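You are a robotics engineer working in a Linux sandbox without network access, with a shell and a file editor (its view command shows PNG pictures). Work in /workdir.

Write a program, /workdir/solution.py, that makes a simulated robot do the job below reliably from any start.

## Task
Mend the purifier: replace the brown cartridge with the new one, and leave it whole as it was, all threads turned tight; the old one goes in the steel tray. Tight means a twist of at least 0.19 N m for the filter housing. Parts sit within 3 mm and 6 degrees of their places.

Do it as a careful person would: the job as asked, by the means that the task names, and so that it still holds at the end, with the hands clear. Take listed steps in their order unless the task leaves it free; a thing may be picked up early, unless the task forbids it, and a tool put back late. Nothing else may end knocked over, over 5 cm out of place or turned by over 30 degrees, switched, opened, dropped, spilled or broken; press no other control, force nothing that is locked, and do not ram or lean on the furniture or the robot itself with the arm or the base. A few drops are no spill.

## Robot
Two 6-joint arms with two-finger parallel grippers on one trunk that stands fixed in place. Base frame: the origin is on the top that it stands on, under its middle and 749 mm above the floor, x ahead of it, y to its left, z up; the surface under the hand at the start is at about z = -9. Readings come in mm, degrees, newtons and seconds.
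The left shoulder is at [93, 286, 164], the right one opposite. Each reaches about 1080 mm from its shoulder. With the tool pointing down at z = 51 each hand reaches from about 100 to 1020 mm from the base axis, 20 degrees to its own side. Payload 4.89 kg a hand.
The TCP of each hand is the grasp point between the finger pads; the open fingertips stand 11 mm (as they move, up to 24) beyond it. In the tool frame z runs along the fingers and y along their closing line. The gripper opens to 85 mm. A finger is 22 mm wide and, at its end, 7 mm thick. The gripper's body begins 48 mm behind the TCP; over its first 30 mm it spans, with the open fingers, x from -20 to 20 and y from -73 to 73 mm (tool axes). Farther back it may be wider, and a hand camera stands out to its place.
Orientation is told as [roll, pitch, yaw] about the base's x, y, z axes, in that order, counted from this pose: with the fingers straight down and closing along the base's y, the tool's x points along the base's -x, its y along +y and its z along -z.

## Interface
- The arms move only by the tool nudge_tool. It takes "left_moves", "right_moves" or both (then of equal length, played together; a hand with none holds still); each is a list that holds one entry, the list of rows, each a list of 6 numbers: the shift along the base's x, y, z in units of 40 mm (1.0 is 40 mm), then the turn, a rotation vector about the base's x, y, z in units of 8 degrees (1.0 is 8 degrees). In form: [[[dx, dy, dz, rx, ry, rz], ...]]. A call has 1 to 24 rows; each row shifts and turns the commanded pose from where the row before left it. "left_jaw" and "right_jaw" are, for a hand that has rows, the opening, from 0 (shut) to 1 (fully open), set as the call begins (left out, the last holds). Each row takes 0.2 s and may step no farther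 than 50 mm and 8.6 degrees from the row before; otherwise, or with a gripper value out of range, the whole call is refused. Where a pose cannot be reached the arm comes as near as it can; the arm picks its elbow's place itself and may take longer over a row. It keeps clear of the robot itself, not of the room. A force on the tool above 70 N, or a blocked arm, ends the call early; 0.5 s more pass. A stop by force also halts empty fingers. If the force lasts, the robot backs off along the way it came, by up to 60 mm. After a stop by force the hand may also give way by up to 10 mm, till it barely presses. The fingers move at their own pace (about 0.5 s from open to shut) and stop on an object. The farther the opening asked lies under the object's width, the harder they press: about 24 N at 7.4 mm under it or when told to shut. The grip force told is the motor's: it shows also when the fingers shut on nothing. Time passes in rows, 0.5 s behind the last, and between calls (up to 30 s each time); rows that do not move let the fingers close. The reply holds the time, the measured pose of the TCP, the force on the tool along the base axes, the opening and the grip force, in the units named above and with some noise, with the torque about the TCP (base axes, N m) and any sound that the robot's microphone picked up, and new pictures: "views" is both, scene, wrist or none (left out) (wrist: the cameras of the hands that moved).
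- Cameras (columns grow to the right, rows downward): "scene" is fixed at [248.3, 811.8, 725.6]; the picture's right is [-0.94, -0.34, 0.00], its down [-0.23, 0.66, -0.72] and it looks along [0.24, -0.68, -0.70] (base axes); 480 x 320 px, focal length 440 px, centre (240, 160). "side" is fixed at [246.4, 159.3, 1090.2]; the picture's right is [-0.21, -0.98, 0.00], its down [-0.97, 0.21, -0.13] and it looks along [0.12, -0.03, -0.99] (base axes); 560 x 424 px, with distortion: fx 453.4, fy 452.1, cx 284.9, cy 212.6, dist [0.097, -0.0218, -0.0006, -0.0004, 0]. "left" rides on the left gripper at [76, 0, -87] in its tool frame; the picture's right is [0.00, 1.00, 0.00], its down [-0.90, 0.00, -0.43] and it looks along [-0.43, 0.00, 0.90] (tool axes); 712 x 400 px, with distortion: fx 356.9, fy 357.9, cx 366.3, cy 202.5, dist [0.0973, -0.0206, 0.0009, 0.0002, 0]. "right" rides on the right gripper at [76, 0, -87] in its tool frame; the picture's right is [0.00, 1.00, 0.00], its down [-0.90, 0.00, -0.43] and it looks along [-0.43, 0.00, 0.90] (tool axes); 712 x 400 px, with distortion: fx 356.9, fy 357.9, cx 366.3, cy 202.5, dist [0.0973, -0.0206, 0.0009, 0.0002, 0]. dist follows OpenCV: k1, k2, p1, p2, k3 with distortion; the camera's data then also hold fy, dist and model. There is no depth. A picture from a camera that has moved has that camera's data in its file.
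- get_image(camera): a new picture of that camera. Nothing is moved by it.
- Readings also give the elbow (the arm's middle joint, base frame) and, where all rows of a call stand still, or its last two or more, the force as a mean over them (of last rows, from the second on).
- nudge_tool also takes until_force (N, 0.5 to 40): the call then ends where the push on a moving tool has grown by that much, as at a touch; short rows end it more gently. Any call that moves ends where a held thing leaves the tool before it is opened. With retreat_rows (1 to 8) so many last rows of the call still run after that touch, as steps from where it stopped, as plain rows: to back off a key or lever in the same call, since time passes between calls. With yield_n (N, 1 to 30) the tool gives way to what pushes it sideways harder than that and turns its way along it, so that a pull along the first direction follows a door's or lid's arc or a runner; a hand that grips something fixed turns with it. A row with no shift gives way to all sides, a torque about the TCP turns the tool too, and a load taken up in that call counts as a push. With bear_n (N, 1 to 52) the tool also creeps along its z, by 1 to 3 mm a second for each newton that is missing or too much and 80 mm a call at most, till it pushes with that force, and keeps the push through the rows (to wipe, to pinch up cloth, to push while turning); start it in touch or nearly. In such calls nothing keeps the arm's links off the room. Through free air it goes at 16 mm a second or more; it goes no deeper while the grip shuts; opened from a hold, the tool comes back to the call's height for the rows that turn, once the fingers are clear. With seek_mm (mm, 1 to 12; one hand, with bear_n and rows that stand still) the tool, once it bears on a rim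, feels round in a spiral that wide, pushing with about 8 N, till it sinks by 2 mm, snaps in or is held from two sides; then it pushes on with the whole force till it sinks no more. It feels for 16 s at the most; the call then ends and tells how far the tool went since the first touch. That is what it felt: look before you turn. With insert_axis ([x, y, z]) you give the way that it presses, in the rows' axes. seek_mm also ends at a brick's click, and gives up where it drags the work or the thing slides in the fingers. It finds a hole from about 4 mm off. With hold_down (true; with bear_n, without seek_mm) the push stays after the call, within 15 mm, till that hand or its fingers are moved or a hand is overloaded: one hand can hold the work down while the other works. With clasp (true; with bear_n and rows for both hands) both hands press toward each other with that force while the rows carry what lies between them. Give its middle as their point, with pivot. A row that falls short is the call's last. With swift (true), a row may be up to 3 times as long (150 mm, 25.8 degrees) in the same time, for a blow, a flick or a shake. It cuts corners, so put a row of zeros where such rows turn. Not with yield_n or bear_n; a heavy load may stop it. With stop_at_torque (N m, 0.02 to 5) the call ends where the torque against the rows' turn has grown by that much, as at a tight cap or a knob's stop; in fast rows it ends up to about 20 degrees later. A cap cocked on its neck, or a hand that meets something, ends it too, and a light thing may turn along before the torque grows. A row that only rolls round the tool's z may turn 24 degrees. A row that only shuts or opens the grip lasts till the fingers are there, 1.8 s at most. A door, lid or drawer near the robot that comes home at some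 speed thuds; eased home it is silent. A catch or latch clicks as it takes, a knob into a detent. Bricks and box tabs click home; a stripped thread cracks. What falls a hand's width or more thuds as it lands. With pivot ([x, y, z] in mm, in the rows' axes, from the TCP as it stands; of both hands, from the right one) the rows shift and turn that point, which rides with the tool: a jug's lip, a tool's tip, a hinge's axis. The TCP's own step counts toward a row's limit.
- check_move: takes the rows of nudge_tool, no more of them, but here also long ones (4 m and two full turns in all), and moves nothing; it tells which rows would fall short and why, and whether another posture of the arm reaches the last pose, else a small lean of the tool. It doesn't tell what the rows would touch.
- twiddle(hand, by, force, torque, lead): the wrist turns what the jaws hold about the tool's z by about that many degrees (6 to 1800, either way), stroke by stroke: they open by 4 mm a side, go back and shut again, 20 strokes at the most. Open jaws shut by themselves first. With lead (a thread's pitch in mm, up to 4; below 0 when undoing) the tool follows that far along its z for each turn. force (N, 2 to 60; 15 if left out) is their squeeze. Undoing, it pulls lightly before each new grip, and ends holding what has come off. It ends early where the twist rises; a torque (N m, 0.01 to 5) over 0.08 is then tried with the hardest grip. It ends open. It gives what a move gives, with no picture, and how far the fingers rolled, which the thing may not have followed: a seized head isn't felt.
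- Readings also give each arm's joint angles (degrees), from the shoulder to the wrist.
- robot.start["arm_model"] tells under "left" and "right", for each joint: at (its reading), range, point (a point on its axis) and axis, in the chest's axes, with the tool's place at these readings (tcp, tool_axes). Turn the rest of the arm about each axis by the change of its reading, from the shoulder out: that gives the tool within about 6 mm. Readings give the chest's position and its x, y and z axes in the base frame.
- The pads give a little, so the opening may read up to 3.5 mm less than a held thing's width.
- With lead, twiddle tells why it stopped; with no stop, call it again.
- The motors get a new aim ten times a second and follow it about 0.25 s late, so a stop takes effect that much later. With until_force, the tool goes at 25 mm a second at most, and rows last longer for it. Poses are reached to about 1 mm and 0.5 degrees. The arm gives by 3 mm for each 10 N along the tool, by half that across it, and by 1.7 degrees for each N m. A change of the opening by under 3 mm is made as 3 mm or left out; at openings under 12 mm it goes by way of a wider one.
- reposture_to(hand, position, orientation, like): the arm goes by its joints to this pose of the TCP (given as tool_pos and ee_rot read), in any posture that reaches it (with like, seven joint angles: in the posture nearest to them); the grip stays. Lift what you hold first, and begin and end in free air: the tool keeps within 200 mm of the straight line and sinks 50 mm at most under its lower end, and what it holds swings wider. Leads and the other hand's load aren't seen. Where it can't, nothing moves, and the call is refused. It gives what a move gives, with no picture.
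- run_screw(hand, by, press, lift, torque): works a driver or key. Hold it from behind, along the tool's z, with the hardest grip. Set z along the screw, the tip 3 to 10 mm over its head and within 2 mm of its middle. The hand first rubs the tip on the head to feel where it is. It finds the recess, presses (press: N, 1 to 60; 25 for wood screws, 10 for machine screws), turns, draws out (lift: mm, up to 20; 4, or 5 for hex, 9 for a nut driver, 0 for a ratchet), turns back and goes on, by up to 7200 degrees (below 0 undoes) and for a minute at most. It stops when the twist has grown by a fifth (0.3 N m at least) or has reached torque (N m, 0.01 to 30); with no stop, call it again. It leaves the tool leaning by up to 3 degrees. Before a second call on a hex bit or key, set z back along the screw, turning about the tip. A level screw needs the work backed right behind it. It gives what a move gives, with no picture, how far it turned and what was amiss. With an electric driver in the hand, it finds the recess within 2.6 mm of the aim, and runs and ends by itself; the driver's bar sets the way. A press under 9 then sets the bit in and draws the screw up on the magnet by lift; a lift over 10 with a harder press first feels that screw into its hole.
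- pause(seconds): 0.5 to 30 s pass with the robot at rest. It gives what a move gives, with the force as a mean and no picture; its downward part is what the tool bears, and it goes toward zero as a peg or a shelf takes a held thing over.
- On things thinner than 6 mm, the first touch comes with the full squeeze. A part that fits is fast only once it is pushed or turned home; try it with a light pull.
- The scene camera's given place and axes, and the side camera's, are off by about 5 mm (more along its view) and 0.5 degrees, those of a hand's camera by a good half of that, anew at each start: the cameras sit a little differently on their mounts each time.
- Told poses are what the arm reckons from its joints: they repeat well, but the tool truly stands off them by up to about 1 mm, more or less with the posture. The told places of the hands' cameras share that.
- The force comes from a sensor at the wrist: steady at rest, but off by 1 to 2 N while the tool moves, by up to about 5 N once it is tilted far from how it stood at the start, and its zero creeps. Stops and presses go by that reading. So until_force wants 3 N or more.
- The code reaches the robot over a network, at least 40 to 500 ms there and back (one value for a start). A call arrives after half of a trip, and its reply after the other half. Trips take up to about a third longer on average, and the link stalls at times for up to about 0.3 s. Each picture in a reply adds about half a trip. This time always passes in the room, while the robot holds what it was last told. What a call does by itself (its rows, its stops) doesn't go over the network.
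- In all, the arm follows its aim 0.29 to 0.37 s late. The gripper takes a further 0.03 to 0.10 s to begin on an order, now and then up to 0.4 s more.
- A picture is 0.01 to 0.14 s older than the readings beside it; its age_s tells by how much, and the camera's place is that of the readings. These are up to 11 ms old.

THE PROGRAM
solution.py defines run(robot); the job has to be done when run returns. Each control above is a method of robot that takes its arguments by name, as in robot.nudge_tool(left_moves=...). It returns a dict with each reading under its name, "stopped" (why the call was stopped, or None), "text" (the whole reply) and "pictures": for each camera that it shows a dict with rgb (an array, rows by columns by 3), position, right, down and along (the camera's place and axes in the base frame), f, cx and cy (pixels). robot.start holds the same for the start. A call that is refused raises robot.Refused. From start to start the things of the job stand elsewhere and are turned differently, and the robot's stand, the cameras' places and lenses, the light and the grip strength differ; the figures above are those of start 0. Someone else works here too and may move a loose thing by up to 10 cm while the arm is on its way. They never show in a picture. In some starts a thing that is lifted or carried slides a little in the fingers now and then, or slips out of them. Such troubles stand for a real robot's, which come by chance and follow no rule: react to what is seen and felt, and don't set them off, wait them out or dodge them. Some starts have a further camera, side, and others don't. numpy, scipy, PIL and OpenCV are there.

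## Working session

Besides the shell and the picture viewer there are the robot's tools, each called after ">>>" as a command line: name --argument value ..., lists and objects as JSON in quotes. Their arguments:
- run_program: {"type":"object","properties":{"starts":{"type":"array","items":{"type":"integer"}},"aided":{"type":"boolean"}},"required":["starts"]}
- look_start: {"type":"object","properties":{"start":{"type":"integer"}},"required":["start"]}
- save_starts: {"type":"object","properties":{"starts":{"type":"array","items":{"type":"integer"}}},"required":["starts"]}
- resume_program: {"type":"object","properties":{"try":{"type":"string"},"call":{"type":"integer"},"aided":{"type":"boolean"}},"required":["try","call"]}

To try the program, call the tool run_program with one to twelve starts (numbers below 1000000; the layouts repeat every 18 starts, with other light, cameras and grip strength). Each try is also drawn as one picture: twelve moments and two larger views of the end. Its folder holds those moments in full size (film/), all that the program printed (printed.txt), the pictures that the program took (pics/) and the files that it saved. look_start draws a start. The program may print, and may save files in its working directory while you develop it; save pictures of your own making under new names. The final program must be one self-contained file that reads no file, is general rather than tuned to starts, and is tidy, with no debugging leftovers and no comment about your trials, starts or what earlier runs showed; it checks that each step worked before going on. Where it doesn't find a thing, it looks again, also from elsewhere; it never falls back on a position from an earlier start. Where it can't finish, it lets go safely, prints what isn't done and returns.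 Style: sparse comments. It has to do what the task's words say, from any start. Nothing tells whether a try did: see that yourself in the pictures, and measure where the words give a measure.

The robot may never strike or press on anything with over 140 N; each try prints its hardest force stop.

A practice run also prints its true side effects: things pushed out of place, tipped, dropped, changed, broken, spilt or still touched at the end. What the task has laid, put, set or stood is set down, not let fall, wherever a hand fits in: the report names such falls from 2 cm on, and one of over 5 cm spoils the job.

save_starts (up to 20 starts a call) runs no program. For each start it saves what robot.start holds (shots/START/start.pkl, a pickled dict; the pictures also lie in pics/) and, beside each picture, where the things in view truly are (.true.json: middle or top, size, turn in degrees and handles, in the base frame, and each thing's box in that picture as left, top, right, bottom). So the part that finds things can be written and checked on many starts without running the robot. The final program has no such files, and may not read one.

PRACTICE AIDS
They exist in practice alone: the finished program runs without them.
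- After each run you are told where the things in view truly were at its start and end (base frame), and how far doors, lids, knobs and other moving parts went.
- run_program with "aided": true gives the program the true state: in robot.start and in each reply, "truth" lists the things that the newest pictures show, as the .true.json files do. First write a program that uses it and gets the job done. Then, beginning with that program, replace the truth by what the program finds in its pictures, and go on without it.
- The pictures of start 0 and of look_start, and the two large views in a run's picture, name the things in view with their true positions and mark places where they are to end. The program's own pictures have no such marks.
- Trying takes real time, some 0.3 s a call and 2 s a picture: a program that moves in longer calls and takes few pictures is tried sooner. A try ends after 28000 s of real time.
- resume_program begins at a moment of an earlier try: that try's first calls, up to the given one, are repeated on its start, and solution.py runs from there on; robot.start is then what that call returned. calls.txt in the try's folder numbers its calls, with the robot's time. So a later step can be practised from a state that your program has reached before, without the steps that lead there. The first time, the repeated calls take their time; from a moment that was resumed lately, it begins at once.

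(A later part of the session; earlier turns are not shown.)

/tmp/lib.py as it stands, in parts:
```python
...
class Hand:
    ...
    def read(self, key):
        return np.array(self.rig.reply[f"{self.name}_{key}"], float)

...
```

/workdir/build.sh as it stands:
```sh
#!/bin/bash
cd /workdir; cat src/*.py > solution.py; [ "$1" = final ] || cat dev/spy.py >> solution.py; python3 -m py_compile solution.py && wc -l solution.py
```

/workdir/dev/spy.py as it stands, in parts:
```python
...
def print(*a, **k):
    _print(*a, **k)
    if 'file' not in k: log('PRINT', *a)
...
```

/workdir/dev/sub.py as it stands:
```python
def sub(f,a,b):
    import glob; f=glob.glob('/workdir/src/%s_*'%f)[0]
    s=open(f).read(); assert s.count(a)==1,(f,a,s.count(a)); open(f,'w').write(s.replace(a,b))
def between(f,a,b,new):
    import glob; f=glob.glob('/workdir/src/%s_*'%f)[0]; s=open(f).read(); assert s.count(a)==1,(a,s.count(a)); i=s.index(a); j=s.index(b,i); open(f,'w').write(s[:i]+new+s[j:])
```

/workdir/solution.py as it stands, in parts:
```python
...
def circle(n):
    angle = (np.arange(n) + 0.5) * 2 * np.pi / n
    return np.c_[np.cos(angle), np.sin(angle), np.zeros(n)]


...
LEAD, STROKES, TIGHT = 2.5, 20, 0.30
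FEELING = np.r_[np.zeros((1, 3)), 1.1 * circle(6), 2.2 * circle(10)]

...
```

```bash
cd /workdir && ./build.sh final && awk 'length>120' solution.py | wc -l; grep -n -i "spy\|truth\|pickle\|open(\|start [0-9]\|debug" solution.py; python3 -m pyflakes solution.py 2>&1 | head; sed -n 1,330p solution.py
```

```text
1586 solution.py
0
python3.13: No module named pyflakes
"""Replace the brown cartridge of the purifier. Units: mm, degrees, N, N m."""
from collections import namedtuple
from contextlib import suppress
from copy import copy
from functools import cached_property
from itertools import islice, product
from operator import itemgetter

import cv2
import numpy as np
from scipy.spatial.transform import Rotation

UP = np.array([0.0, 0.0, 1.0])
DOWN = np.diag([-1.0, 1.0, -1.0])
first = itemgetter(0)


class Trouble(Exception):
    """A step did not work out."""


class Blocked(Trouble):
    """An arm met something on a way that seemed free."""


# ---------------------------------------------------------------- geometry

def turn(vector):
    return Rotation.from_rotvec(vector, degrees=True).as_matrix()


def turn_of(matrix):
    return Rotation.from_matrix(matrix).as_rotvec(degrees=True)


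def length(vector):
    return np.linalg.norm(vector, axis=-1)


def heading(vector):
    return np.degrees(np.arctan2(vector[1], vector[0]))


def wrap(angle):
    return (angle + 180) % 360 - 180


class Pose:
    def __init__(self, p=(0, 0, 0), R=np.eye(3)):
        self.p, self.R = np.array(p, float), np.array(R, float)

    def __call__(self, points):
        return np.asarray(points, float) @ self.R.T + self.p

    def __mul__(self, other):
        return Pose(self(other.p), self.R @ other.R)

    def __add__(self, shift):
        return Pose(self.p + shift, self.R)

    def inverse(self):
        return Pose(-self.R.T @ self.p, self.R.T)

    def back(self, distance):
        return self + -distance * self.R[:, 2]

    def tilt(self):
        return np.degrees(np.arccos(np.clip(self.R[2, 2], -1, 1)))


def level(p, yaw=0.0):
    return Pose(p, turn(yaw * UP))


def spun(angle):
    return level((0, 0, 0), angle)


def tool(p, yaw=0.0, pitch=0.0):
    """A negative pitch points the fingers towards yaw, with the camera below them."""
    return Pose(p, turn(yaw * UP) @ turn([0, pitch, 0]) @ DOWN)


def line(a, b, step=45.0):
    spin = turn_of(b.R @ a.R.T)
    n = int(max(1, np.ceil(length(b.p - a.p) / step), np.ceil(length(spin) / 8)))
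    return [Pose(a.p + (b.p - a.p) * t, turn(spin * t) @ a.R) for t in np.arange(1, n + 1) / n]



# ---------------------------------------------------------------- the things

def circle(n):
    angle = (np.arange(n) + 0.5) * 2 * np.pi / n
    return np.c_[np.cos(angle), np.sin(angle), np.zeros(n)]


FACES = np.r_[circle(16) @ turn([0, 0, 11.25]), [UP, -UP]]


class Part:
    """An upright prism with rounded corners; a single half width makes it a cylinder.

    Its edges are those that show in a picture: the low rim, the high rim and the sides.
    """

    def __init__(self, half, low, high, edges="", colour=None, corner=None, at=(0, 0), solid=True):
        self.edges, self.colour, self.solid = edges, colour, solid
        self.half = np.r_[np.broadcast_to(half, 2), (high - low) / 2]
        self.corner = self.half[0] if corner is None else corner
        self.centre = np.r_[at, (high + low) / 2]
        self.rim = np.sign(circle(96)) * (self.half - self.corner) + self.corner * circle(96) + np.r_[at, 0]
        self.corners = np.r_[self.rim + low * UP, self.rim + high * UP]

        closed = np.r_[self.rim, self.rim[:1]]
        way = np.r_[0, np.cumsum(length(np.diff(closed, axis=0)))]
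        spacing = max(2.5, way[-1] / 110)
        ring = np.transpose([np.interp(np.arange(0, way[-1] - 1, spacing), way, axis) for axis in closed.T])
        along = np.roll(ring, -1, axis=0) - np.roll(ring, 1, axis=0)
        self.rims = [np.c_[ring + z * UP, along] for key, z in (("l", low), ("h", high)) if key in edges]
        self.heights = np.arange(low + spacing / 2, high, spacing)[:, None] * UP
        face = (ring[::2] - self.centre) * [0.75, 0.75, 0] + np.r_[at, 0]
        self.skin = np.vstack([face + low * UP, face + high * UP] + [ring[::4] + z for z in self.heights[1::4]])

    def marks(self, eye):
        """Points on its edges as seen from the eye, each with the edge's direction."""
        if "s" not in self.edges or np.all(np.abs(eye - self.centre)[:2] < self.half[:2]):
            return self.rims
        bearing = wrap(heading((self.rim - eye).T) - heading(self.centre - eye))
        return self.rims + [np.c_[self.rim[i] + self.heights, self.heights * 0 + UP]
                            for i in (bearing.argmin(), bearing.argmax())]


SPAN, TRAY_FLOOR = 95.0, 3.0
SOCKET_Z, HOUSING_Z, CAGE_Z, STOPPER_Z, BAR_Z = 43.4, 31.7, 48.3, 129.4, 148.0
CARTRIDGE_HEIGHT, CAGE_HEIGHT, CAP_HEIGHT = 83.2, 81.0, 114.7


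def housing_parts(x=0.0, z=0.0):
    return [Part(27.7, z + 1.5, z + 11, "ls", at=(x, 0)),
            Part(27.3, z + 11, z + 95, "s", at=(x, 0), solid=False),
            Part(27.6, z + 95, z + CAP_HEIGHT, "lhs", "blue", at=(x, 0)),
            Part(9.6, z + CAP_HEIGHT, z + 129, "s", at=(x, 0)),
            Part(6.6, z + 129, z + 133, "h", at=(x, 0))]


def cartridge_parts(colour):
    return [Part(18.7, 0, CARTRIDGE_HEIGHT, "lhs", colour), Part(7.2, 0, CARTRIDGE_HEIGHT, "lh")]


PLINTH = Part((130, 55), 0, 28.5, "h", "white", corner=3, at=(75, 0))
SHAPES = {
    "plinth": [PLINTH],
    "purifier": [PLINTH, Part(24, 30, SOCKET_Z, "l"),
                 Part((12, 42), 30, 186, corner=12, at=(178, -28), solid=False),
                 Part(23, SOCKET_Z, STOPPER_Z, at=(SPAN, 0)), *housing_parts(SPAN, HOUSING_Z)],
    "housing": housing_parts(),
    "bar": [Part((64.5, 15.1), 0, 8, "lh", "white", corner=0.5), Part((21.6, 6.8), 8, 30, "h", corner=3),
            Part(10.4, 0, 8, "lh", at=(SPAN / 2, 0)), Part(10.4, 0, 8, "lh", at=(-SPAN / 2, 0))],
    "cage": [Part(23, 0, 5, "l", solid=False), Part(22.5, 5, 34, solid=False),
             Part(23, 34, 68, "l", solid=False), Part(23, 68, CAGE_HEIGHT, "lhs", "green")],
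    "stopper": [Part(15, 0, 3, "lh", "orange"), Part(7.5, 3, 13, "hs", "orange")],
    "old": cartridge_parts("brown"),
    "new": cartridge_parts("white"),
    "stand": [Part(44.6, 2, 11.2, "lh", "blue", corner=3), Part(6, 12, 26)],
    "tray": [Part((75, 65), 0, 40, "h", corner=14, solid=False), Part((65, 55), 0, 4, "", "white", corner=10)],
    "leaflet": [Part((210, 152), -3, 0, "h", "white", corner=0.5, at=(0, 152)),
                Part((210, 100), 0, 18, corner=0.5, at=(0, 204), solid=False),
                Part((205, 75), -120, -3, corner=0.5, at=(0, 80)), Part((205, 40), -55, -3, corner=0.5, at=(0, 195)),
                Part((195, 22), -175, -120, corner=0.5, at=(0, 98))],
    "fingers": [Part((10, 4.1), -24, 9.6, "hs", corner=0.3, at=(-0.3, y)) for y in (-46.7, 46.7)],
}

# Of each piece: its width in the fingers, the height of the TCP over its foot, its place on the purifier,
# how far it slides on, how high it may rest there, and where along it it can be taken when it lies.
Piece = namedtuple("Piece", "width grip seat entry slack across")
PIECES = {
    "bar": Piece(14, 36, (SPAN / 2, 0, BAR_Z), 17, 8, (20, 24)),
    "housing": Piece(56, 112, (0, 0, HOUSING_Z), 111, 11, (80, 105, 45)),
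    "cage": Piece(46, 79, (0, 0, CAGE_Z), 78, 4, (53, 73, 25)),
    "stopper": Piece(15, 29, (0, 0, STOPPER_Z), 11, 8, ()),
    "old": Piece(38, 76, (0, 0, SOCKET_Z), 14, 4, (54, 75)),
    "new": Piece(38, 76, (0, 0, SOCKET_Z), 14, 4, (54, 75)),
}
CARTRIDGES = ("old", "new")
FIXTURES = ("purifier", "leaflet", "stand", "tray")
FLOORS = {"purifier": 30, "stand": 12, "tray": TRAY_FLOOR}
TILTS = {**dict.fromkeys(FIXTURES, [0]), **dict.fromkeys(PIECES, [0, 90]), "leaflet": [60], "bar": [0, 109]}


class Thing:
    def __init__(self, name, pose):
        self.name, self.pose, self.parts = name, pose, SHAPES[name]
        self.corners = corners = np.vstack([part.corners[::12] for part in self.parts])
        self.middle = (corners.min(axis=0) + corners.max(axis=0)) / 2
        self.radius = length(corners - self.middle).max()
        self.beads = np.r_[np.c_[corners, np.full(len(corners), 2.0)],
                           [np.r_[part.centre, part.half.min()] for part in self.parts]]
        self.hulls = np.array([(part.corners @ FACES.T).max(axis=0) - 0.7 for part in self.parts if part.solid])

    @property
    def centre(self):
        return self.pose(self.middle)

    def near(self, places, reach):
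        """How many of the places lie within reach of its middle."""
        return sum(length(self.centre - place) < reach for place in places)

    def tipped(self, tilt):
        """Its pose on level ground when tipped about its x, with its middle over the origin."""
        pose = Pose(R=turn([tilt, 0, 0]))
        lowest = pose(self.corners)[:, 2].min() if tilt and self.name in PIECES else 0
        return pose + -np.r_[pose(self.middle)[:2], lowest]

    def marks(self, eye):
        eye = self.pose.inverse()(eye)
        marks = np.vstack([edge for part in self.parts for edge in part.marks(eye)])
        return np.c_[self.pose(marks[:, :3]), marks[:, 3:] @ self.pose.R.T]

    def hides(self, points, eye):
        inverse = self.pose.inverse()
        start = inverse(points) @ FACES.T
        slope = (inverse(eye) @ FACES.T - start + 1e-9)[:, None]
        cut = (self.hulls - start[:, None]) / slope
        return np.any(np.where(slope < 0, cut, 0).max(axis=2) < np.where(slope > 0, cut, 1).min(axis=2), axis=1)


def put(group, pose):
    """Brings the first thing of a group to a pose, and the rest along with it."""
    change = pose * group[0].pose.inverse()
    for thing in group[1:]:
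        thing.pose = change * thing.pose
    group[0].pose = pose


class Obstacles:
    def __init__(self, things):
        pairs = [(thing.pose, part) for thing in things for part in thing.parts]
        self.centre = np.array([pose(part.centre) for pose, part in pairs]).reshape(-1, 1, 3)
        self.axes = np.array([pose.R for pose, _ in pairs]).reshape(-1, 3, 3)
        self.half = np.array([part.half for _, part in pairs]).reshape(-1, 1, 3)
        self.corner = np.array([part.corner for _, part in pairs]).reshape(-1, 1)

    def gaps(self, spheres):
        d = np.abs((spheres[:, :3] - self.centre) @ self.axes) - self.half
        flat = length(np.maximum(d[..., :2] + self.corner[..., None], 0)) - self.corner
        distance = np.hypot(np.maximum(flat, 0), np.maximum(d[..., 2], 0))
        return distance.min(axis=0, initial=1e3) - spheres[:, 3]

# ---------------------------------------------------------------- the arms

def finger_reach(opening):
    """How far the fingertips stand beyond the TCP."""
    return np.sqrt(57.15 ** 2 - (opening / 2 - 5.4) ** 2) - 32.8


def beads(a, b, radius):
    t = np.linspace(0, 1, int(length(np.subtract(b, a)) / radius * 1.5) + 2)[:, None]
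    return np.c_[np.multiply(a, 1 - t) + np.multiply(b, t), np.full(len(t), radius)]


def hand_beads(opening):
    tip, y = finger_reach(opening), opening / 2
    side = np.array([[6, y + 3, tip - 5, 5.5], [-6, y + 3, tip - 5, 5.5], [0, y + 5, tip - 20, 12],
                     [0, y + 12, tip - 40, 17], [0, y / 2 + 31, -56, 22], [0, 26, -82, 27],
                     [80, 8, -97, 28]])
    middle = np.array([[0, 0, -76, 30], [52, 0, -108, 20], [0, 0, -115, 42], [0, 0, -150, 45],
                       [0, 0, -195, 45]])
    return np.r_[side, side * [1, -1, 1, 1], middle]


def placed(pose, spheres):
    return np.c_[pose(spheres[:, :3]), spheres[:, 3]]


def bead_gap(a, b):
    return (length(a[:, None, :3] - b[:, :3]) - a[:, None, 3] - b[:, 3]).min()


class Arm:
    """Kinematics of one arm; the right one is the mirror image of the left."""
    UPPER, FORE, OFFSET, WRIST, TOOL = 425.0, 392.0, 134.0, 100.0, 242.0

    def __init__(self, name, start):
        model = start["arm_model"][name]
        self.mirror = np.array([1, 1 if name == "left" else -1, 1])
        self.root = (np.add(model["point"][0], start["chest position"])) * self.mirror
        self.limits = np.delete(np.array(model["range"]), 2, axis=0) + [4, -4]
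        self.limits[2], self.limits[4] = (22, 158), (22, 143)

    def mirrored(self, pose):
        return Pose(pose.p * self.mirror, pose.R * np.outer(self.mirror, self.mirror))

    def chain(self, joints):
        q = np.radians(joints)
        a = np.array([np.cos(q[0]), -np.sin(q[0]), 0])
        n = np.array([-a[1], a[0], 0])
        slope = q[1] + q[2] - q[3]
        elbow = self.root + self.UPPER * (np.sin(q[1]) * a + np.cos(q[1]) * UP)
        wrist = elbow + self.FORE * (np.sin(q[1] + q[2]) * a + np.cos(q[1] + q[2]) * UP)
        u = np.cos(slope) * a - np.sin(slope) * UP
        w = -np.sin(slope) * a - np.cos(slope) * UP
        z = np.sin(q[4]) * w - np.cos(q[4]) * n
        v = np.sin(q[4]) * n + np.cos(q[4]) * w
        x, y = -np.cos(q[5]) * u - np.sin(q[5]) * v, np.cos(q[5]) * v - np.sin(q[5]) * u
        flange = wrist - self.OFFSET * n + self.WRIST * u
        return n, u, elbow, wrist, flange, Pose(flange + self.TOOL * z, np.c_[x, y, z])

    def pose(self, joints):
        return self.mirrored(self.chain(joints)[-1])

    def joints(self, pose):
        pose = self.mirrored(pose)
        x, y, z = pose.R.T
        flange = pose.p - self.TOOL * z - self.root
        if length(flange[:2]) < self.OFFSET + 25:
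            return None
        swing = np.arctan2(flange[1], flange[0]) + np.arcsin(self.OFFSET / length(flange[:2]))
        a = np.array([np.cos(swing), np.sin(swing), 0])
        bend = np.arccos(np.clip(z[0] * a[1] - z[1] * a[0], -1, 1))
        slope = np.arctan2(-z @ a, -z[2])
        u = np.cos(slope) * a - np.sin(slope) * UP
        wrist = flange - self.WRIST * u
        cosine = ((wrist @ a) ** 2 + wrist[2] ** 2 - self.UPPER ** 2 - self.FORE ** 2) / (
            2 * self.UPPER * self.FORE)
        if abs(cosine) > 0.97:
            return None
        elbow = np.arccos(cosine)
        lift = np.arctan2(wrist @ a, wrist[2]) - np.arctan2(
            self.FORE * np.sin(elbow), self.UPPER + self.FORE * cosine)
```

```bash
cd /workdir && python3 - <<'E'
import glob,re,collections
c=collections.defaultdict(list)
for f in sorted(glob.glob('runs/0[345]*/log.txt')):
    step=None;n=0
    for l in open(f):
        if 'STEP' in l or 'PRINT' in l:
            if n: c[step].append((n,f.split('/')[1]))
            n=0
            if 'STEP' in l: step=l.split('STEP')[1].strip()
        if 'touch insert' in l: n+=1
for k,v in c.items():
    print(k,len(v),sorted(collections.Counter(n for n,_ in v).items()),sorted(v)[-3:])
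E
grep -l "does not go onto" runs/0[345]*/printed.txt
```

```text
put the new cartridge in 68 [(1, 61), (2, 6), (3, 1)] [(2, '057_start5025'), (2, '057_start5027'), (3, '056_start5031')]
put the cage back 65 [(1, 64), (2, 1)] [(1, '057_start5027'), (1, '057_start5029'), (2, '030_start515')]
screw the housing tight 65 [(1, 56), (3, 2), (4, 3), (5, 3), (6, 1)] [(5, '053_start4017'), (5, '054_start4017'), (6, '057_start5025')]
put the locking bar back 63 [(1, 38), (2, 2), (4, 2), (5, 11), (6, 5), (14, 1), (17, 4)] [(17, '030_start515'), (17, '030_start515'), (17, '030_start515')]
runs/041_start1009/printed.txt
```

```bash
cd /workdir && cat runs/041_start1009/printed.txt; echo; cat runs/030_start515/printed.txt | cut -c1-150; grep -n "STEP put the locking bar back" -A40 runs/030_start515/log.txt | cut -c1-140; python3 - <<'E'
import glob,re,collections
for f in sorted(glob.glob('/workdir/runs/0[345]*/log.txt')):
    t=open(f).read()
    if 'STEP put the locking bar back' not in t: continue
    t=t.split('STEP put the locking bar back')[1]
    n=t.count('touch insert')
    e=re.findall(r'purifier [\d.]+ \[.*?\] err (\[.*?\])',t); b=re.findall(r'held.*err (\[.*?\])',t)
    print(f.split('/')[3],n,e[:1],b[:1])
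E
```

```text
Trying to put the locking bar back: the bar is not where it was
Trying to put the locking bar back: the bar does not go onto its seat
The cartridge is replaced and the purifier is closed.

Trying to stand the new cartridge up: the new is not in the fingers
Trying to take the locking bar off: the left hand was stopped: dropped
Trying to put the cage back: the cage is not in the fingers
Trying to put the locking bar back: the bar did not meet the ground where it should
Trying to put the locking bar back: there is no free place for the bar
Trying to put the locking bar back: there is no free place for the bar
Trying to put the locking bar back: there is no free place for the bar
Trying to put the locking bar back: there is no free place for the bar
Not done: put the locking bar back, take the hands away
120: 722.9 STEP put the locking bar back
121- 746.2  confirm v61 r bar 0.83 [ 0.3 -0.6 -0.1] err [ 0.7 -1.  -0.2] 
122- 751.9  confirm v62 r bar 0.66 [-0.5 -0.   0. ] err [ 0.1 -1.1 -0.2] 
123- 754.8   close bar 44.1 24.1 [ 1.8 -2.6  3.7] 
124- 766.1  held v63 bar 0.84 [21.5 -0.1 30.8] [-49.9   0.4] open 44.1 err [-4.7 -2.3 -0.2] 1.3s
125- 771.5   TEXT stopped in row 8 (right hand): the arm was blocked (forearm on something outside); the commanded pose is now the measured 
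126- 771.5   touch set_down [-0.2  0.9 31.1] [-0.4 -1.6 -3. ] True
127- 771.5 PRINT Trying to put the locking bar back: the bar did not meet the ground where it should
128- 780.9  held v64 bar 0.84 [22.3 -0.  28.2] [-50.2   0.3] open 44.1 err [ 4.8 -4.4 -0.5] 0.1s
129- 780.9  confirm v64 r purifier 0.79 [ 0.6 -0.8 -0.1] err [-0.1  0.   1.1] 
130- 785.7   touch insert [ 0.7  0.3 24.1] [ 2.4 -2.4  5.6] True
131- 787.5  held v65 bar 0.82 [22.4  0.  27.9] [-50.3   0.2] open 44.1 err [ 5.2 -5.  -1. ] 0.1s
132- 787.5  confirm v65 r purifier 0.83 [ 0.2 -0.  -0. ] err [-0.1  0.2  1. ] 
133- 790.3   touch insert [-0.2  0.3 24.2] [ 2.8 -2.2  4.7] True
134- 792.2  held v66 bar 0.83 [22.5  0.1 28. ] [-50.3   0.2] open 44.1 err [ 5.2 -4.4 -1. ] 0.1s
135- 792.2  confirm v66 r purifier 0.83 [-0.3  0.1 -0.1] err [-0.5  0.2  0.9] 
136- 795.0   touch insert [ 0.1 -0.2 24. ] [ 2.7 -2.3  5.1] True
137- 796.8  held v67 bar 0.85 [23.1  0.1 26.9] [-50.3   0.2] open 44.1 err [ 6.4 -5.8 -1. ] 0.1s
138- 796.8  confirm v67 r purifier 0.81 [-0.1 -0.1  0.1] err [-0.4 -0.   1. ] 
139- 799.5   touch insert [ 0.3 -0.3 24.3] [ 3.  -2.   4.7] True
140- 801.4  held v68 bar 0.87 [24.8  0.1 23.6] [-50.3   0.2] open 44.1 err [ 9.5 -7.6 -0.6] 0.1s
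141- 801.4  confirm v68 r purifier 0.81 [ 0.1  0.1 -0.1] err [-0.3  0.1  1. ] 
142- 804.1   touch insert [ 0.4  0.4 24. ] [ 2.4 -2.4  5. ] True
143- 806.0  held v69 bar 0.87 [24.9  0.1 23. ] [-50.3   0.2] open 44.1 err [10.2 -8.5 -0.9] 0.1s
144- 806.0  confirm v69 r purifier 0.80 [-0.1 -0.1  0.1] err [-0.4 -0.1  1.1] 
145- 808.7   touch insert [-0.3  0.1 24.6] [ 2.2 -2.3  5.1] True
146- 810.6  held v70 bar 0.89 [25.2  0.1 23.1] [-50.4   0.2] open 44.1 err [10.1 -8.3 -0.7] 0.1s
147- 810.6  confirm v70 r purifier 0.81 [ 0.   0.2 -0.1] err [-0.4  0.2  1. ] 
148- 813.4   touch insert [ 0.3  0.2 24. ] [ 2.3 -2.3  4.8] True
149- 815.2  held v71 bar 0.86 [25.  0. 23.] [-50.4   0.2] open 44.1 err [10.4 -8.  -0.9] 0.1s
150- 815.2  confirm v71 r purifier 0.83 [-0.1 -0.1  0.1] err [-0.5  0.1  1.1] 
151- 817.9   touch insert [ 0.6 -0.1 24.7] [ 2.7 -2.5  4.8] True
152- 819.8  held v72 bar 0.88 [25.  -0.  23.1] [-50.4   0.1] open 44.1 err [ 9.4 -8.1 -0.4] 0.1s
153- 819.8  confirm v72 r purifier 0.82 [-0.1 -0.1  0.1] err [-0.6 -0.   1.2] 
154- 822.5   touch insert [ 0.3 -0.6 23.9] [ 2.4 -1.8  4.6] True
155- 824.3  held v73 bar 0.88 [25.1 -0.1 23.2] [-50.3   0.1] open 44.1 err [ 9.5 -7.9 -1. ] 0.1s
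156- 824.3  confirm v73 r purifier 0.82 [-0.1 -0.2 -0.2] err [-0.8 -0.1  1. ] 
157- 827.1   touch insert [-0.   0.7 24.1] [ 2.3 -2.4  5.6] True
158- 829.0  held v74 bar 0.88 [25.1 -0.1 22.9] [-50.3   0.1] open 44.1 err [ 9.9 -7.8 -1.1] 0.1s
159- 829.0  confirm v74 r purifier 0.83 [ 0.2 -0.3 -0. ] err [-0.5 -0.5  0.9] 
160- 831.8   touch insert [ 0.3 -0.6 24.6] [ 3.1 -2.1  4.5] True
030_start205 1 ['[-0.1 -0.2  0.3]'] ['[-0.2  0.1  0.6]']
030_start43 1 ['[0.4 0.9 0.4]'] ['[-0.   0.5  0.6]']
030_start504 1 ['[-1.7 -0.   0.9]'] ['[-1.2 -0.4  0.2]']
030_start509 1 ['[0.1 1.3 1. ]'] ['[-0.5  0.5  1.1]']
030_start510 1 ['[-0.7 -0.1  0.4]'] ['[0.  0.1 0.7]']
030_start512 1 ['[-0.7 -0.4  0.3]'] ['[0.3 0.1 1. ]']
030_start514 5 ['[-0.5  1.3  1.1]'] ['[ 0.3 -0.7  0.7]']
030_start515 68 ['[-0.1  0.   1.1]'] ['[-4.7 -2.3 -0.2]']
032_start515 1 ['[0.3 1.4 1. ]'] ['[ 0.2  0.2 -0.2]']
033_start205 0 [] []
033_start43 0 [] []
033_start504 1 ['[0.1 0.2 1.1]'] ['[-0.   0.2  0.2]']
033_start506 1 ['[-0.3  1.   0.2]'] ['[-0.4 -0.3  1.4]']
033_start509 5 ['[-0.3  1.4  1.4]'] ['[-0.1  0.6  1.4]']
033_start510 1 ['[0.5 1.4 1.1]'] ['[0.  0.4 1. ]']
033_start512 1 ['[-0.4 -0.2  0.3]'] ['[-0.1  0.2  1.3]']
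033_start514 0 [] []
033_start518 1 ['[0.6 0.2 1.1]'] ['[ 0.4 -0.4  2.7]']
033_start521 1 ['[1.  0.1 0.5]'] ['[0.4 0.6 1. ]']
039_start43 1 ['[ 0.5  1.1 -0.1]'] ['[-0.8 -0.2  0.5]']
042_start1009 1 ['[-0.6 -0.7  0.9]'] ['[0.4 0.  0.8]']
042_start1010 5 ['[0.5 0.4 0.4]'] ['[-0.1  0.4  0.5]']
042_start1018 6 ['[-0.1  1.8 -0.2]'] ['[-0.2  0.2  0.7]']
042_start1019 1 ['[0.6 0.  0.6]'] ['[-0.8 -0.3  1.2]']
042_start1020 5 ['[ 0.5  1.6 -1.1]'] ['[-0.   0.7  0.4]']
042_start1021 1 ['[ 0.7 -0.1  0.6]'] ['[-0.4 -0.1  2. ]']
042_start1022 1 ['[ 0.1 -0.8  0.9]'] ['[-0.4 -0.2  2.4]']
042_start1023 1 ['[ 0.7 -0.7  1. ]'] ['[-0.2 -0.6  3.2]']
042_start1024 1 ['[-0.6  1.   0.9]'] ['[-0.2  0.6  1. ]']
052_start3997 5 ['[-0.3  1.5  0.5]'] ['[0.4 1.  1. ]']
052_start3999 1 ['[1.3 1.2 0.7]'] ['[0.9 0.3 0.8]']
052_start4000 5 ['[0.5 2.1 0.2]'] ['[-0.3  0.1  0.9]']
052_start4001 5 ['[ 0.7  1.6 -0.3]'] ['[0.  1.  1.1]']
052_start4002 6 ['[0.  0.8 1.9]'] ['[-0.5 -0.6  1.4]']
052_start4004 2 ['[0.6 0.8 0.5]'] ['[-0.1  0.5  3.6]']
052_start4006 1 ['[-0.6  0.5  0.8]'] ['[-0.1 -0.8  1.4]']
052_start4007 1 ['[0.3 0.4 0.4]'] ['[-0.5 -0.1  1.4]']
052_start4009 2 ['[-0.6 -0.3  0.1]'] ['[-0.5 -1.3  5.6]']
052_start4010 1 ['[ 1.  -0.3  0.1]'] ['[0.4 0.8 0.4]']
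052_start4012 1 ['[-0.2 -1.4  0. ]'] ['[ 0.1 -0.5  0.9]']
053_start4005 4 ['[2.  0.1 0.3]'] ['[ 0.5 -0.4  1.2]']
053_start4013 6 ['[-0.2  1.1  0.9]'] ['[0.1 0.5 0.1]']
053_start4014 1 ['[ 0.4 -0.2  0.7]'] ['[0.3 0.3 1.5]']
053_start4015 4 ['[0.8 1.4 0.9]'] ['[ 0.8 -0.6  1.4]']
053_start4016 1 ['[-0.2 -0.   1.1]'] ['[-0.  -0.2  1.1]']
053_start4017 0 [] []
054_start4017 6 ['[1.1 2.9 0.9]'] ['[1.1 0.6 1.1]']
054_start4018 1 ['[0.8 0.9 0.2]'] ['[-0.  -0.2  1.3]']
054_start4019 5 ['[0.3 0.4 0.8]'] ['[-0.2 -1.   0.9]']
054_start4020 1 ['[0.9 0.9 0.5]'] ['[-0.2  0.1  1. ]']
054_start4024 1 ['[-0.6  1.3  0.8]'] ['[-0.2 -0.4  0.7]']
054_start4026 1 ['[ 0.5 -1.   0.9]'] ['[  0.8  -1.5 -10.8]']
054_start4027 5 ['[0.4 1.3 0.9]'] ['[ 0.3 -0.5  1. ]']
054_start4028 1 ['[-1.4 -0.4  0.3]'] ['[0.  0.5 1.3]']
054_start4030 5 ['[-0.8  0.8  0.3]'] ['[-0.3 -0.3  0.6]']
054_start4031 6 ['[-1.7  1.6  0.4]'] ['[-1.   0.2 -0.3]']
056_start5005 1 ['[-0.4  2.   1.1]'] ['[0.4 0.5 0.8]']
056_start5007 1 ['[0.1 0.9 1.5]'] ['[ 0.6 -0.1  2.1]']
056_start5031 5 ['[1.5 0.3 1.1]'] ['[ 0.5 -0.3  0.7]']
057_start5023 1 ['[ 0.6  0.8 -0.2]'] ['[-0.1  0.9 -0.1]']
057_start5024 1 ['[-0.8  0.8  0.4]'] ['[-0.2  0.4  1.1]']
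057_start5025 14 ['[1.1 1.9 1.6]'] ['[ 0.4 -0.5  1.4]']
057_start5027 1 ['[0.2 1.5 0.3]'] ['[-0.2  1.   0.6]']
057_start5029 1 ['[0.  0.5 0.6]'] ['[-0.   0.1  0.7]']
```

```bash
cd /workdir/dev && python3 - <<'E'
from sub import *
sub(70,"1.1 * circle(6), 2.2 * circle(10)]","1.1 * circle(6), 2.2 * circle(10), 3.3 * circle(14)]")
E
cd /workdir && python3 - <<'E'
import glob,re
for f in sorted(glob.glob('src/*.py')):
    s=open(f).read()
    t=s.strip('\n')+'\n'
    if not f.endswith('10_geometry.py'): t='\n\n'+t
    open(f,'w').write(t)
E
./build.sh final && grep -n -B3 -A2 "^# ------" solution.py | cut -c1-90 | head -70; sed -n 330,680p solution.py; python3 -c "
for s in range(6000,6030): print(s,s%18,end='; ')"
```

```text
1585 solution.py
23-    """An arm met something on a way that seemed free."""
24-
25-
26:# ---------------------------------------------------------------- geometry
27-
28-def turn(vector):
--
87-    return [Pose(a.p + (b.p - a.p) * t, turn(spin * t) @ a.R) for t in np.arange(1, n +
88-
89-
90:# ---------------------------------------------------------------- the things
91-
92-def circle(n):
--
247-        return distance.min(axis=0, initial=1e3) - spheres[:, 3]
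248-
249-
250:# ---------------------------------------------------------------- the arms
251-
252-def finger_reach(opening):
--
344-        return [spheres * np.r_[self.mirror, 1] for spheres in (foot, inner, outer)]
345-
346-
347:# ---------------------------------------------------------------- pictures
348-
349-BINS, TILE = 8, 96
--
621-    return grid[cv2.dilate(top, np.ones((5, 5))).ravel() > 0], grid[margin.ravel() > 2
622-
623-
624:# ---------------------------------------------------------------- moving
625-
626-POLE = np.r_[beads((0, 0, 0), (0, 0, 80), 60), beads((0, 0, 100), (-170, 0, 900), 40)]
--
848-        return group, [thing for thing in self.things.values() if thing not in group]
849-
850-
851:# ---------------------------------------------------------------- looking
852-
853-LEVEL = (5, 5, 0.3, 0, 0, 4)
--
1046-        return view
1047-
1048-
1049:# ---------------------------------------------------------------- handling the piece
1050-
1051-SPARE, DRAG, MOVES = 18.0, 34.0, 4
--
1392-        raise Trouble("the housing does not get tight")
1393-
1394-
1395:# ---------------------------------------------------------------- the job
1396-
1397-ATTEMPTS, BLOCKS = 10, 3
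            self.FORE * np.sin(elbow), self.UPPER + self.FORE * cosine)
        q = np.degrees([-swing, lift, elbow, lift + elbow - slope, bend, np.arctan2(-y @ u, -x @ u)])
        return q if np.all((q > self.limits[:, 0]) & (q < self.limits[:, 1])) else None

    def links(self, joints):
        """Spheres round the foot, round the upper arm, and round the forearm and wrist."""
        n, u, elbow, wrist, flange, pose = self.chain(joints)
        root = self.root
        foot = np.r_[beads(root - 150 * UP, root - 90 * UP, 76), beads(root - 50 * UP, root + 15 * UP, 62)]
        inner = np.r_[beads(root - 40 * n, root - 158 * n, 60), beads(root - 138 * n, elbow - 138 * n, 52)]
        outer = np.r_[beads(elbow - 150 * n, elbow - 20 * n, 60),
                      beads(elbow - 7 * n, wrist - 7 * n, 42),
                      beads(wrist + 13 * n, wrist - 134 * n, 42),
                      beads(flange - 120 * u, flange - 20 * pose.R[:, 2], 42)]
        return [spheres * np.r_[self.mirror, 1] for spheres in (foot, inner, outer)]


# ---------------------------------------------------------------- pictures

BINS, TILE = 8, 96
CLEAR, FOUND, CONFIRMED = 0.62, 0.5, 0.4
HEADINGS = {("purifier", 0): range(0, 360, 4), ("leaflet", 60): range(-44, 45, 2), ("stand", 0): range(0, 90, 9),
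            ("tray", 0): range(0, 180, 6), ("bar", 0): range(-90, 90, 6),
            ("old", 90): range(0, 180, 9), ("new", 90): range(0, 180, 9)}
TIPS = Pose((0, 27, 120))  # the middle between the open fingertips, in a hand camera's frame


def ramp(value, zero, one):
    return np.clip((value - zero) / (one - zero), 0, 1)


def sample(image, pixels):
    return cv2.remap(image, pixels.astype(np.float32), None, cv2.INTER_LINEAR, borderMode=cv2.BORDER_REPLICATE)


def passes(points, eye, spheres):
    """Which sight lines pass through which spheres."""
    sight, centres = points - eye, spheres[:, :3] - eye
    reach = length(sight)[:, None]
    along = sight @ centres.T / reach
    nearest = np.clip(along, 0, reach)
    return length(centres) ** 2 - 2 * along * nearest + nearest ** 2 < spheres[:, 3] ** 2


class View:
    def __init__(self, picture, mount, robot):
        axes = Rotation.from_matrix(np.c_[picture["right"], picture["down"], picture["along"]])
        self.told = Pose(picture["position"], axes.as_matrix())
        self.remount(mount)
        self.focal = np.array([picture["f"], picture.get("fy", picture["f"])])
        self.middle = np.array([picture["cx"], picture["cy"]])
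        self.lens = picture.get("dist", np.zeros(5))
        self.robot = robot[length(robot[:, :3] - self.camera.p) > robot[:, 3] + 15]
        self.rgb = cv2.GaussianBlur(np.asarray(picture["rgb"], np.float32), (0, 0), 0.8)
        self.size = np.array(self.rgb.shape[1::-1])

        tones = self.rgb @ np.array([[1 / 3, 1, -0.6], [1 / 3, 0, 1.2], [1 / 3, -1, -0.6]], np.float32)
        dx, dy = (cv2.Scharr(tones, -1, *order, scale=1 / 32) for order in ((1, 0), (0, 1)))
        self.tensor = np.dstack([(dx * dx).sum(2), (dx * dy).sum(2), (dy * dy).sum(2)])
        grain = np.sqrt(np.percentile(self.tensor[::3, ::3, 0] + self.tensor[::3, ::3, 2], 30))
        self.floor = np.float32(0.7 * grain) + 0.01 * cv2.blur(tones[..., 0], (9, 9))

    def remount(self, mount):
        self.mount, self.camera = mount, self.told * mount
        self.inverse = self.camera.inverse()

    def project(self, points):
        local = self.inverse(points)
        x, y = np.clip(local[..., :2] / np.maximum(local[..., 2:], 1e-3), -1.4, 1.4).T
        k1, k2, p1, p2, k3 = self.lens
        r2 = x * x + y * y
        radial = 1 + r2 * (k1 + r2 * (k2 + r2 * k3)) + 2 * (p1 * y + p2 * x)
        return np.array([x * radial + p2 * r2, y * radial + p1 * r2]).T * self.focal + self.middle

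    def at(self, image, points):
        u, v = np.clip(np.rint(self.project(points)), 0, self.size - 1).astype(int).T
        return image[v, u]

    def swept(self, maps, points, shifts, layers=0):
        """At each level shift, the sum of the maps over the points that stay in the picture, and their number."""
        pixels, (width, height) = self.project(points), self.size
        slopes = np.dstack([self.project(points + axis) - pixels for axis in np.eye(3)[:2]])
        u, v = ((slopes[:, i] @ shifts.T + pixels[:, i:i + 1] + 0.5).astype(int) for i in (0, 1))
        kept = (u > 0) & (u < width) & (v > 0) & (v < height)
        values = maps.take((layers * height + v) * width + u, mode="clip")
        return np.array([(values * kept).sum(axis=0), kept.sum(axis=0)])

    def inside(self, pixels):
        return np.all((pixels > 3) & (pixels < self.size - 4), axis=-1)

    def shows(self, points, things):
        eye = self.camera.p
        shown = self.inside(self.project(points))
        shown[shown] = ~passes(points[shown], eye, self.robot).any(axis=1)
        for thing in things:
            near = shown & passes(points, eye, np.r_[thing.centre, thing.radius][None])[:, 0]
            if near.any():
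                shown[near] = ~thing.hides(points[near], eye)
        return shown

    def outline(self, group, others, stride=1):
        """The edge points of a group that should show, their pixels and their normals there."""
        marks = np.vstack([thing.marks(self.camera.p) for thing in group])[::stride]
        marks = marks[self.shows(marks[:, :3], group + others)]
        pixels = self.project(marks[:, :3])
        along = self.project(marks[:, :3] + 0.1 * marks[:, 3:]) - pixels
        return marks[:, :3], pixels, along[:, ::-1] * [1, -1] / (length(along)[:, None] + 1e-9)

    @staticmethod
    def across(tensor, c, s):
        """How much more the picture changes in the direction (c, s) than square to it."""
        xx, xy, yy = np.moveaxis(tensor, -1, 0)
        power = np.abs(xx * c * c + 2 * xy * c * s + yy * s * s)
        return np.sqrt(power) - 0.8 * np.sqrt(np.abs(xx + yy - power))

    def edges(self, pixels, normals, reach):
        """How far along each normal the nearest clear edge lies, and how clear it is."""
        steps, rows = np.arange(-reach - 1.0, reach + 2), np.arange(len(pixels))
        tensor = sample(self.tensor, pixels[:, None] + steps[:, None] * normals[:, None])
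        contrast = self.across(tensor, normals[:, :1], normals[:, 1:]) / sample(self.floor, pixels[:, None])
        before, here, after = contrast[:, :-2], contrast[:, 1:-1], contrast[:, 2:]
        peaks = np.maximum(here, 0) * (here > before) * (here >= after)
        best = rows, np.argmax(peaks / (peaks + 4) * np.exp(-0.7 * (steps[1:-1] / reach) ** 2), axis=1)
        bend = np.maximum(2 * here - before - after, 1e-6)[best]
        offset = steps[1:-1][best[1]] + np.clip((after - before)[best] / (2 * bend), -0.5, 0.5)
        return offset, ramp(peaks[best], 0.7, 2.0)

    @cached_property
    def edge_maps(self):
        tensor = self.tensor / self.floor[..., None] ** 2
        angles = np.arange(BINS, dtype=np.float32) * np.float32(np.pi / BINS)
        maps = (ramp(self.across(tensor, np.cos(a), np.sin(a)), 1.0, 3.5) for a in angles)
        return np.array([cv2.blur(cv2.dilate((255 * m).astype(np.uint8), None), (3, 3)) for m in maps])

    @cached_property
    def colours(self):
        r, g, b = np.moveaxis(np.log(cv2.blur(self.rgb, (3, 3)) + 6), 2, 0)
        warmth = r - b
        wood = np.percentile(warmth[::4, ::4], 70)
        return {"blue": ramp(warmth, 0.05, -0.15),
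                "green": ramp(g - np.maximum(r, b), 0.03, 0.15),
                "orange": ramp(warmth, 0.3, 0.6) * ramp(r - g, 0.1, 0.25),
                "brown": ramp(warmth, 0.2, 0.45) * ramp(r - g, 0.0, 0.1),
                "white": ramp(warmth, max(wood, 0.25), max(wood, 0.25) - 0.16) * ramp(warmth, -0.25, -0.1)}


def matches(views, group, others):
    """The edge points of a group that should show, and how well each is borne out."""
    found = [(np.zeros((0, 3)), np.zeros(0))]
    for view in views:
        points, pixels, normals = view.outline(group, others)
        if len(points):
            offset, clear = view.edges(pixels, normals, 3)
            tolerance = 1.1 + 0.6 * view.focal[0] / length(points - view.camera.p)
            found.append((points, clear * (np.abs(offset) < tolerance)))
    return map(np.concatenate, zip(*found))


def agreement(views, group, others):
    """From 0 to 1, how well the views bear out the edges and colours of a group where it stands."""
    _, hits = matches(views, group, others)
    tints = [view.at(view.colours[colour], skin) for view in views for colour, skin in patches(view, group, others)]
    return hits.sum() / (len(hits) + 24) * ramp(np.concatenate([[0.5], *tints]).mean(), -0.2, 0.6)


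def weaker_end(views, group, others):
    """How well the less clear end of a long thing shows. Its middle would fit any straight edge."""
    points, hits = matches(views, group, others)
    along = group[0].pose.inverse()(points)[:, 0] / group[0].parts[0].half[0]
    return min(hits[end].sum() / (end.sum() + 24) for end in (along < -0.85, along > 0.85))


def patches(view, group, others):
    for thing in group:
        for part in thing.parts:
            if part.colour:
                skin = thing.pose(part.skin)
                yield part.colour, skin[view.shows(skin, group + others)]


def fit(views, group, others, spread, frame=None, askew=0.0):
    """Moves a group as one till its edges lie on those in the views, and tells how well they agree.

    The spread is how far it is likely to be off, along and about the axes of the frame. A camera
    that may sit askew by so many degrees is set right as well.
    """
    frame = frame or Pose(group[0].centre)
    prior, total = np.diag(1 / (np.square([*spread, askew, askew, askew]) + 1e-8)), np.zeros(9)
    for reach in (8, 5, 3, 2, 2):
        rows = [np.zeros((0, 11))]
        for view in views:
            points, pixels, normals = view.outline(group, others)
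            if len(points):
                moves = [*frame.R.T] + [np.cross(np.radians(axis), points - pivot.p)
                                        for pivot in (frame, view.camera * TIPS) for axis in pivot.R.T]
                slopes = [((view.project(points + 0.1 * m) - pixels) * normals).sum(axis=1) * 10 for m in moves]
                rows.append(np.transpose([*slopes, *view.edges(pixels, normals, reach)]))
        rows = np.vstack(rows)
        slopes, offset, clear, step = rows[:, :9], rows[:, 9], rows[:, 10], np.zeros(9)
        for scale in (1.0, 0.6, 0.4, 0.3):
            weighted = slopes.T * clear / (1 + ((offset - slopes @ step) / (scale * (reach + 1))) ** 2) ** 2 / 4
            step = np.linalg.solve(weighted @ slopes + prior, weighted @ offset - prior @ total)
        total += step
        put(group, frame * Pose(step[:3], turn(step[3:6])) * frame.inverse() * group[0].pose)
        for view in views:
            view.remount(view.mount * TIPS * Pose(R=turn(-step[6:])) * TIPS.inverse())
    return agreement(views, group, others)


def slide(views, group, others, reach, step):
    """The level shift at which a group matches best, and a rough score for it."""
    ticks = np.arange(-(reach // step), reach // step + 1) * step
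    shifts = np.array(list(product(ticks, ticks)), np.float32)
    edges, tints = np.array([[0.0], [30]]), np.array([[0.5], [1]])
    for view in views:
        points, _, normals = view.outline(group, others, 2)
        if len(points) > 5:
            bins = np.rint(heading(normals.T) * BINS / 180).astype(int) % BINS
            edges = edges + view.swept(view.edge_maps, points, shifts, bins[:, None])
            for colour, skin in patches(view, group, others):
                tints = tints + view.swept(view.colours[colour], skin[::3], shifts)
    scores = edges[0] / edges[1] * (0.2 + tints[0] / tints[1])
    return scores.max(), np.r_[shifts[scores.argmax()], 0]


def best_fit(views, group, others, poses, spread, frame=None, favour=0.0):
    """Fits a group from each of the poses and keeps the best result; the first has so much in its favour."""
    results = [(0.0, 0.0, group[0].pose)]
    for i, pose in enumerate(poses):
        put(group, pose)
        score = fit(views, group, others, spread, frame)
        results.append((score + favour * (i == 0 and score > CONFIRMED), score, group[0].pose))
    _, score, pose = max(results, key=first)
    put(group, pose)
    return score


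def leading(found, count):
    return [pose for _, pose in sorted(found, key=first, reverse=True)[:count]]


def resting(views, group, others, ground, tilts):
    """The most likely poses of a group that rests on any of these ground points, at any of these tilts."""
    lead, obstacles, found = group[0], Obstacles([thing for thing in others if thing.name != "tray"]), []
    before, part = lead.pose, [part for part in lead.parts if part.colour][-1]
    core = (0.7 * lead.beads + 0.3 * np.r_[lead.middle, 0]) * [1, 1, 1, 0]
    for tilt in tilts:
        posture = lead.tipped(tilt)
        posture += posture(part.centre) * [-1, -1, 0]
        probes = ground + posture(part.centre)
        votes = sum(v.shows(probes, others) * (v.at(v.colours[part.colour], probes) - 0.35) for v in views)
        tiles = np.c_[TILE * np.rint(ground[:, :2] / TILE), ground[:, 2]]
        yaws = HEADINGS.get((lead.name, tilt), range(0, 360, 9) if tilt else [0])
        for tile, yaw in product(np.unique(tiles[votes > 0], axis=0), yaws):
            put(group, level(tile, heading(before.R[:, 0]) + yaw) * posture)
            score, shift = slide(views, group, others, TILE / 2, 4)
            inside = placed(lead.pose + shift, core)
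            if min(obstacles.gaps(inside).min(), bead_gap(inside, views[0].robot)) > 0:
                found.append((score, lead.pose + shift))
    put(group, before)
    return leading(found, 25)


def lodged(views, group, others, floor, tilts):
    """The most likely poses of a group that was caught somewhere on its way straight down."""
    lead, obstacles, found = group[0], Obstacles([thing for thing in others if thing.name == "purifier"]), []
    before, centre = lead.pose, level(lead.centre, heading(lead.pose.R[:, 0]))
    leans = [turn(tilt * axis) for tilt in tilts for axis in circle(12 if tilt else 1)]
    for drop, lean in product(np.arange(-8, centre.p[2] - floor, 4), leans):
        put(group, centre * Pose(-drop * UP, lean) * Pose(-lead.middle))
        score, shift = slide(views, group, others, 27, 3)
        if obstacles.gaps(np.r_[lead.centre + shift, 0][None])[0] > 0:
            found.append((score, lead.pose + shift))
    put(group, before)
    return leading(found, 5 * len(tilts))


def table_top(views, things, height):
    """Grid points on the table, and those of them round which only bare wood shows."""
    xs, ys = range(-40, 760, 10), range(-560, 760, 10)
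    grid, wood = np.array(list(product(xs, ys, [height]))), np.zeros((len(xs), len(ys)), np.uint8)
    for view in views:
        shown = cv2.erode(np.uint8(view.shows(grid, things)).reshape(wood.shape), None)
        r, g, b = np.log(view.at(cv2.blur(view.rgb, (5, 5)), grid) + 6).T
        tones = np.c_[r - g, r - b, g]
        off = tones - np.median(tones[shown.ravel() > 0], axis=0)
        steep = np.sqrt(view.at(cv2.dilate(view.tensor[..., ::2].sum(axis=2), np.ones((7, 7))), grid)) / np.exp(g)
        odd = (off[:, 0] > 0.3) | (r - b < 0) | (np.abs(off[:, 2]) > 0.9) | (steep > 0.16)
        wood |= shown & ~cv2.dilate(shown & odd.reshape(wood.shape), np.ones((5, 5)))
    margin = 10 * cv2.distanceTransform(np.pad(wood, 1), cv2.DIST_L2, 5)[1:-1, 1:-1]
    top = cv2.fillConvexPoly(0 * wood, cv2.convexHull(cv2.findNonZero(np.uint8(margin > 25))), 1)
    return grid[cv2.dilate(top, np.ones((5, 5))).ravel() > 0], grid[margin.ravel() > 25]


# ---------------------------------------------------------------- moving

POLE = np.r_[beads((0, 0, 0), (0, 0, 80), 60), beads((0, 0, 100), (-170, 0, 900), 40)]
OPEN, HOVER, UPRIGHT = 85.0, 70.0, 12.0
SLANTS = (0, 0), (0.6, 0), (0, 0.6), (-0.6, 0), (0, -0.6)
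SHY = 27.0  # nearer to itself than this, the robot may refuse to go


class Room:
    """The free space round one arm and its load; the other arm rests unless its body is given."""

    def __init__(self, hand, opening, ignore=(), load=None, other=None, shy=SHY):
        things, load = hand.rig.things, load or {}
        self.arm, self.table, self.failed, self.shy = hand.arm, hand.rig.table, hand.failed, shy
        self.obstacles = Obstacles([t for n, t in things.items() if n not in ignore and n not in load])
        self.gripper = hand_beads(opening)
        self.carried = np.vstack([self.gripper] + [placed(at, things[n].beads) for n, at in load.items()])
        self.other = hand.other.body(hand.other.rest, OPEN) if other is None else other
        self.other_arm = self.other[:-len(self.gripper)]

    def gap(self, pose):
        joints = self.arm.joints(pose)
        if joints is None:
            return -1e3
        foot, inner, outer = self.arm.links(joints)
        hand = placed(pose, self.carried)
        gripper = hand[:len(self.gripper)]
        moving, links = np.r_[gripper, outer], np.r_[inner, outer]
        if (moving[:, 2] - moving[:, 3]).min() < self.table + 1:
            return -1e2
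        padded = np.r_[inner + [0, 0, 0, 2], outer + [0, 0, 0, 18], hand]
        return min(self.obstacles.gaps(padded).min(), bead_gap(np.r_[links, hand], POLE),
                   bead_gap(hand, np.r_[foot, inner, self.other]),
                   bead_gap(gripper, np.r_[foot, inner, self.other_arm]) - self.shy,
                   bead_gap(links, self.other) - SHY, 6 * (self.arm.limits[2, 1] - joints[2]))

    def ranked(self, poses):
        """The poses that leave room to come and go, each with its merit, the best first."""
        found = []
        for pose in poses:
            least = self.gap(pose)
            if least > 2:
                ways = ((0.5, 0), (1, 0), (0, 2), (1, 2))
                least = min(least, *(self.gap(pose.back(back * HOVER) + up * HOVER * UP) for back, up in ways))
            if least > 2:
                tried = sum(length(p.p - pose.p) < 150 and length(turn_of(p.R.T @ pose.R)) < 20 for p in self.failed)
                found.append((min(least, 35) / (1 + tried) - abs(self.arm.joints(pose)[5]) / 40, pose))
        return sorted(found, key=first, reverse=True)

    def raised(self, pose, height, slant):
        outward = (pose.p - self.arm.root * self.arm.mirror) * [1, 1, 0]
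        return pose + (height - pose.p[2]) * (UP + slant * outward / length(outward))

    def route(self, origin, goal):
        """Up, across and down to the goal, no higher than it takes to stay clear."""
        at_origin, at_goal = self.gap(origin), self.gap(goal)
        ways = product(SLANTS, (20, 6), (0, 40, 80, 120, 170, 230, 300))
6000 6; 6001 7; 6002 8; 6003 9; 6004 10; 6005 11; 6006 12; 6007 13; 6008 14; 6009 15; 6010 16; 6011 17; 6012 0; 6013 1; 6014 2; 6015 3; 6016 4; 6017 5; 6018 6; 6019 7; 6020 8; 6021 9; 6022 10; 6023 11; 6024 12; 6025 13; 6026 14; 6027 15; 6028 16; 6029 17; 
```

```bash
cd /workdir && cp solution.py dev/solution_058.py && md5sum solution.py
```

```text
6a072e426b190da384d613b682803cda  solution.py
```

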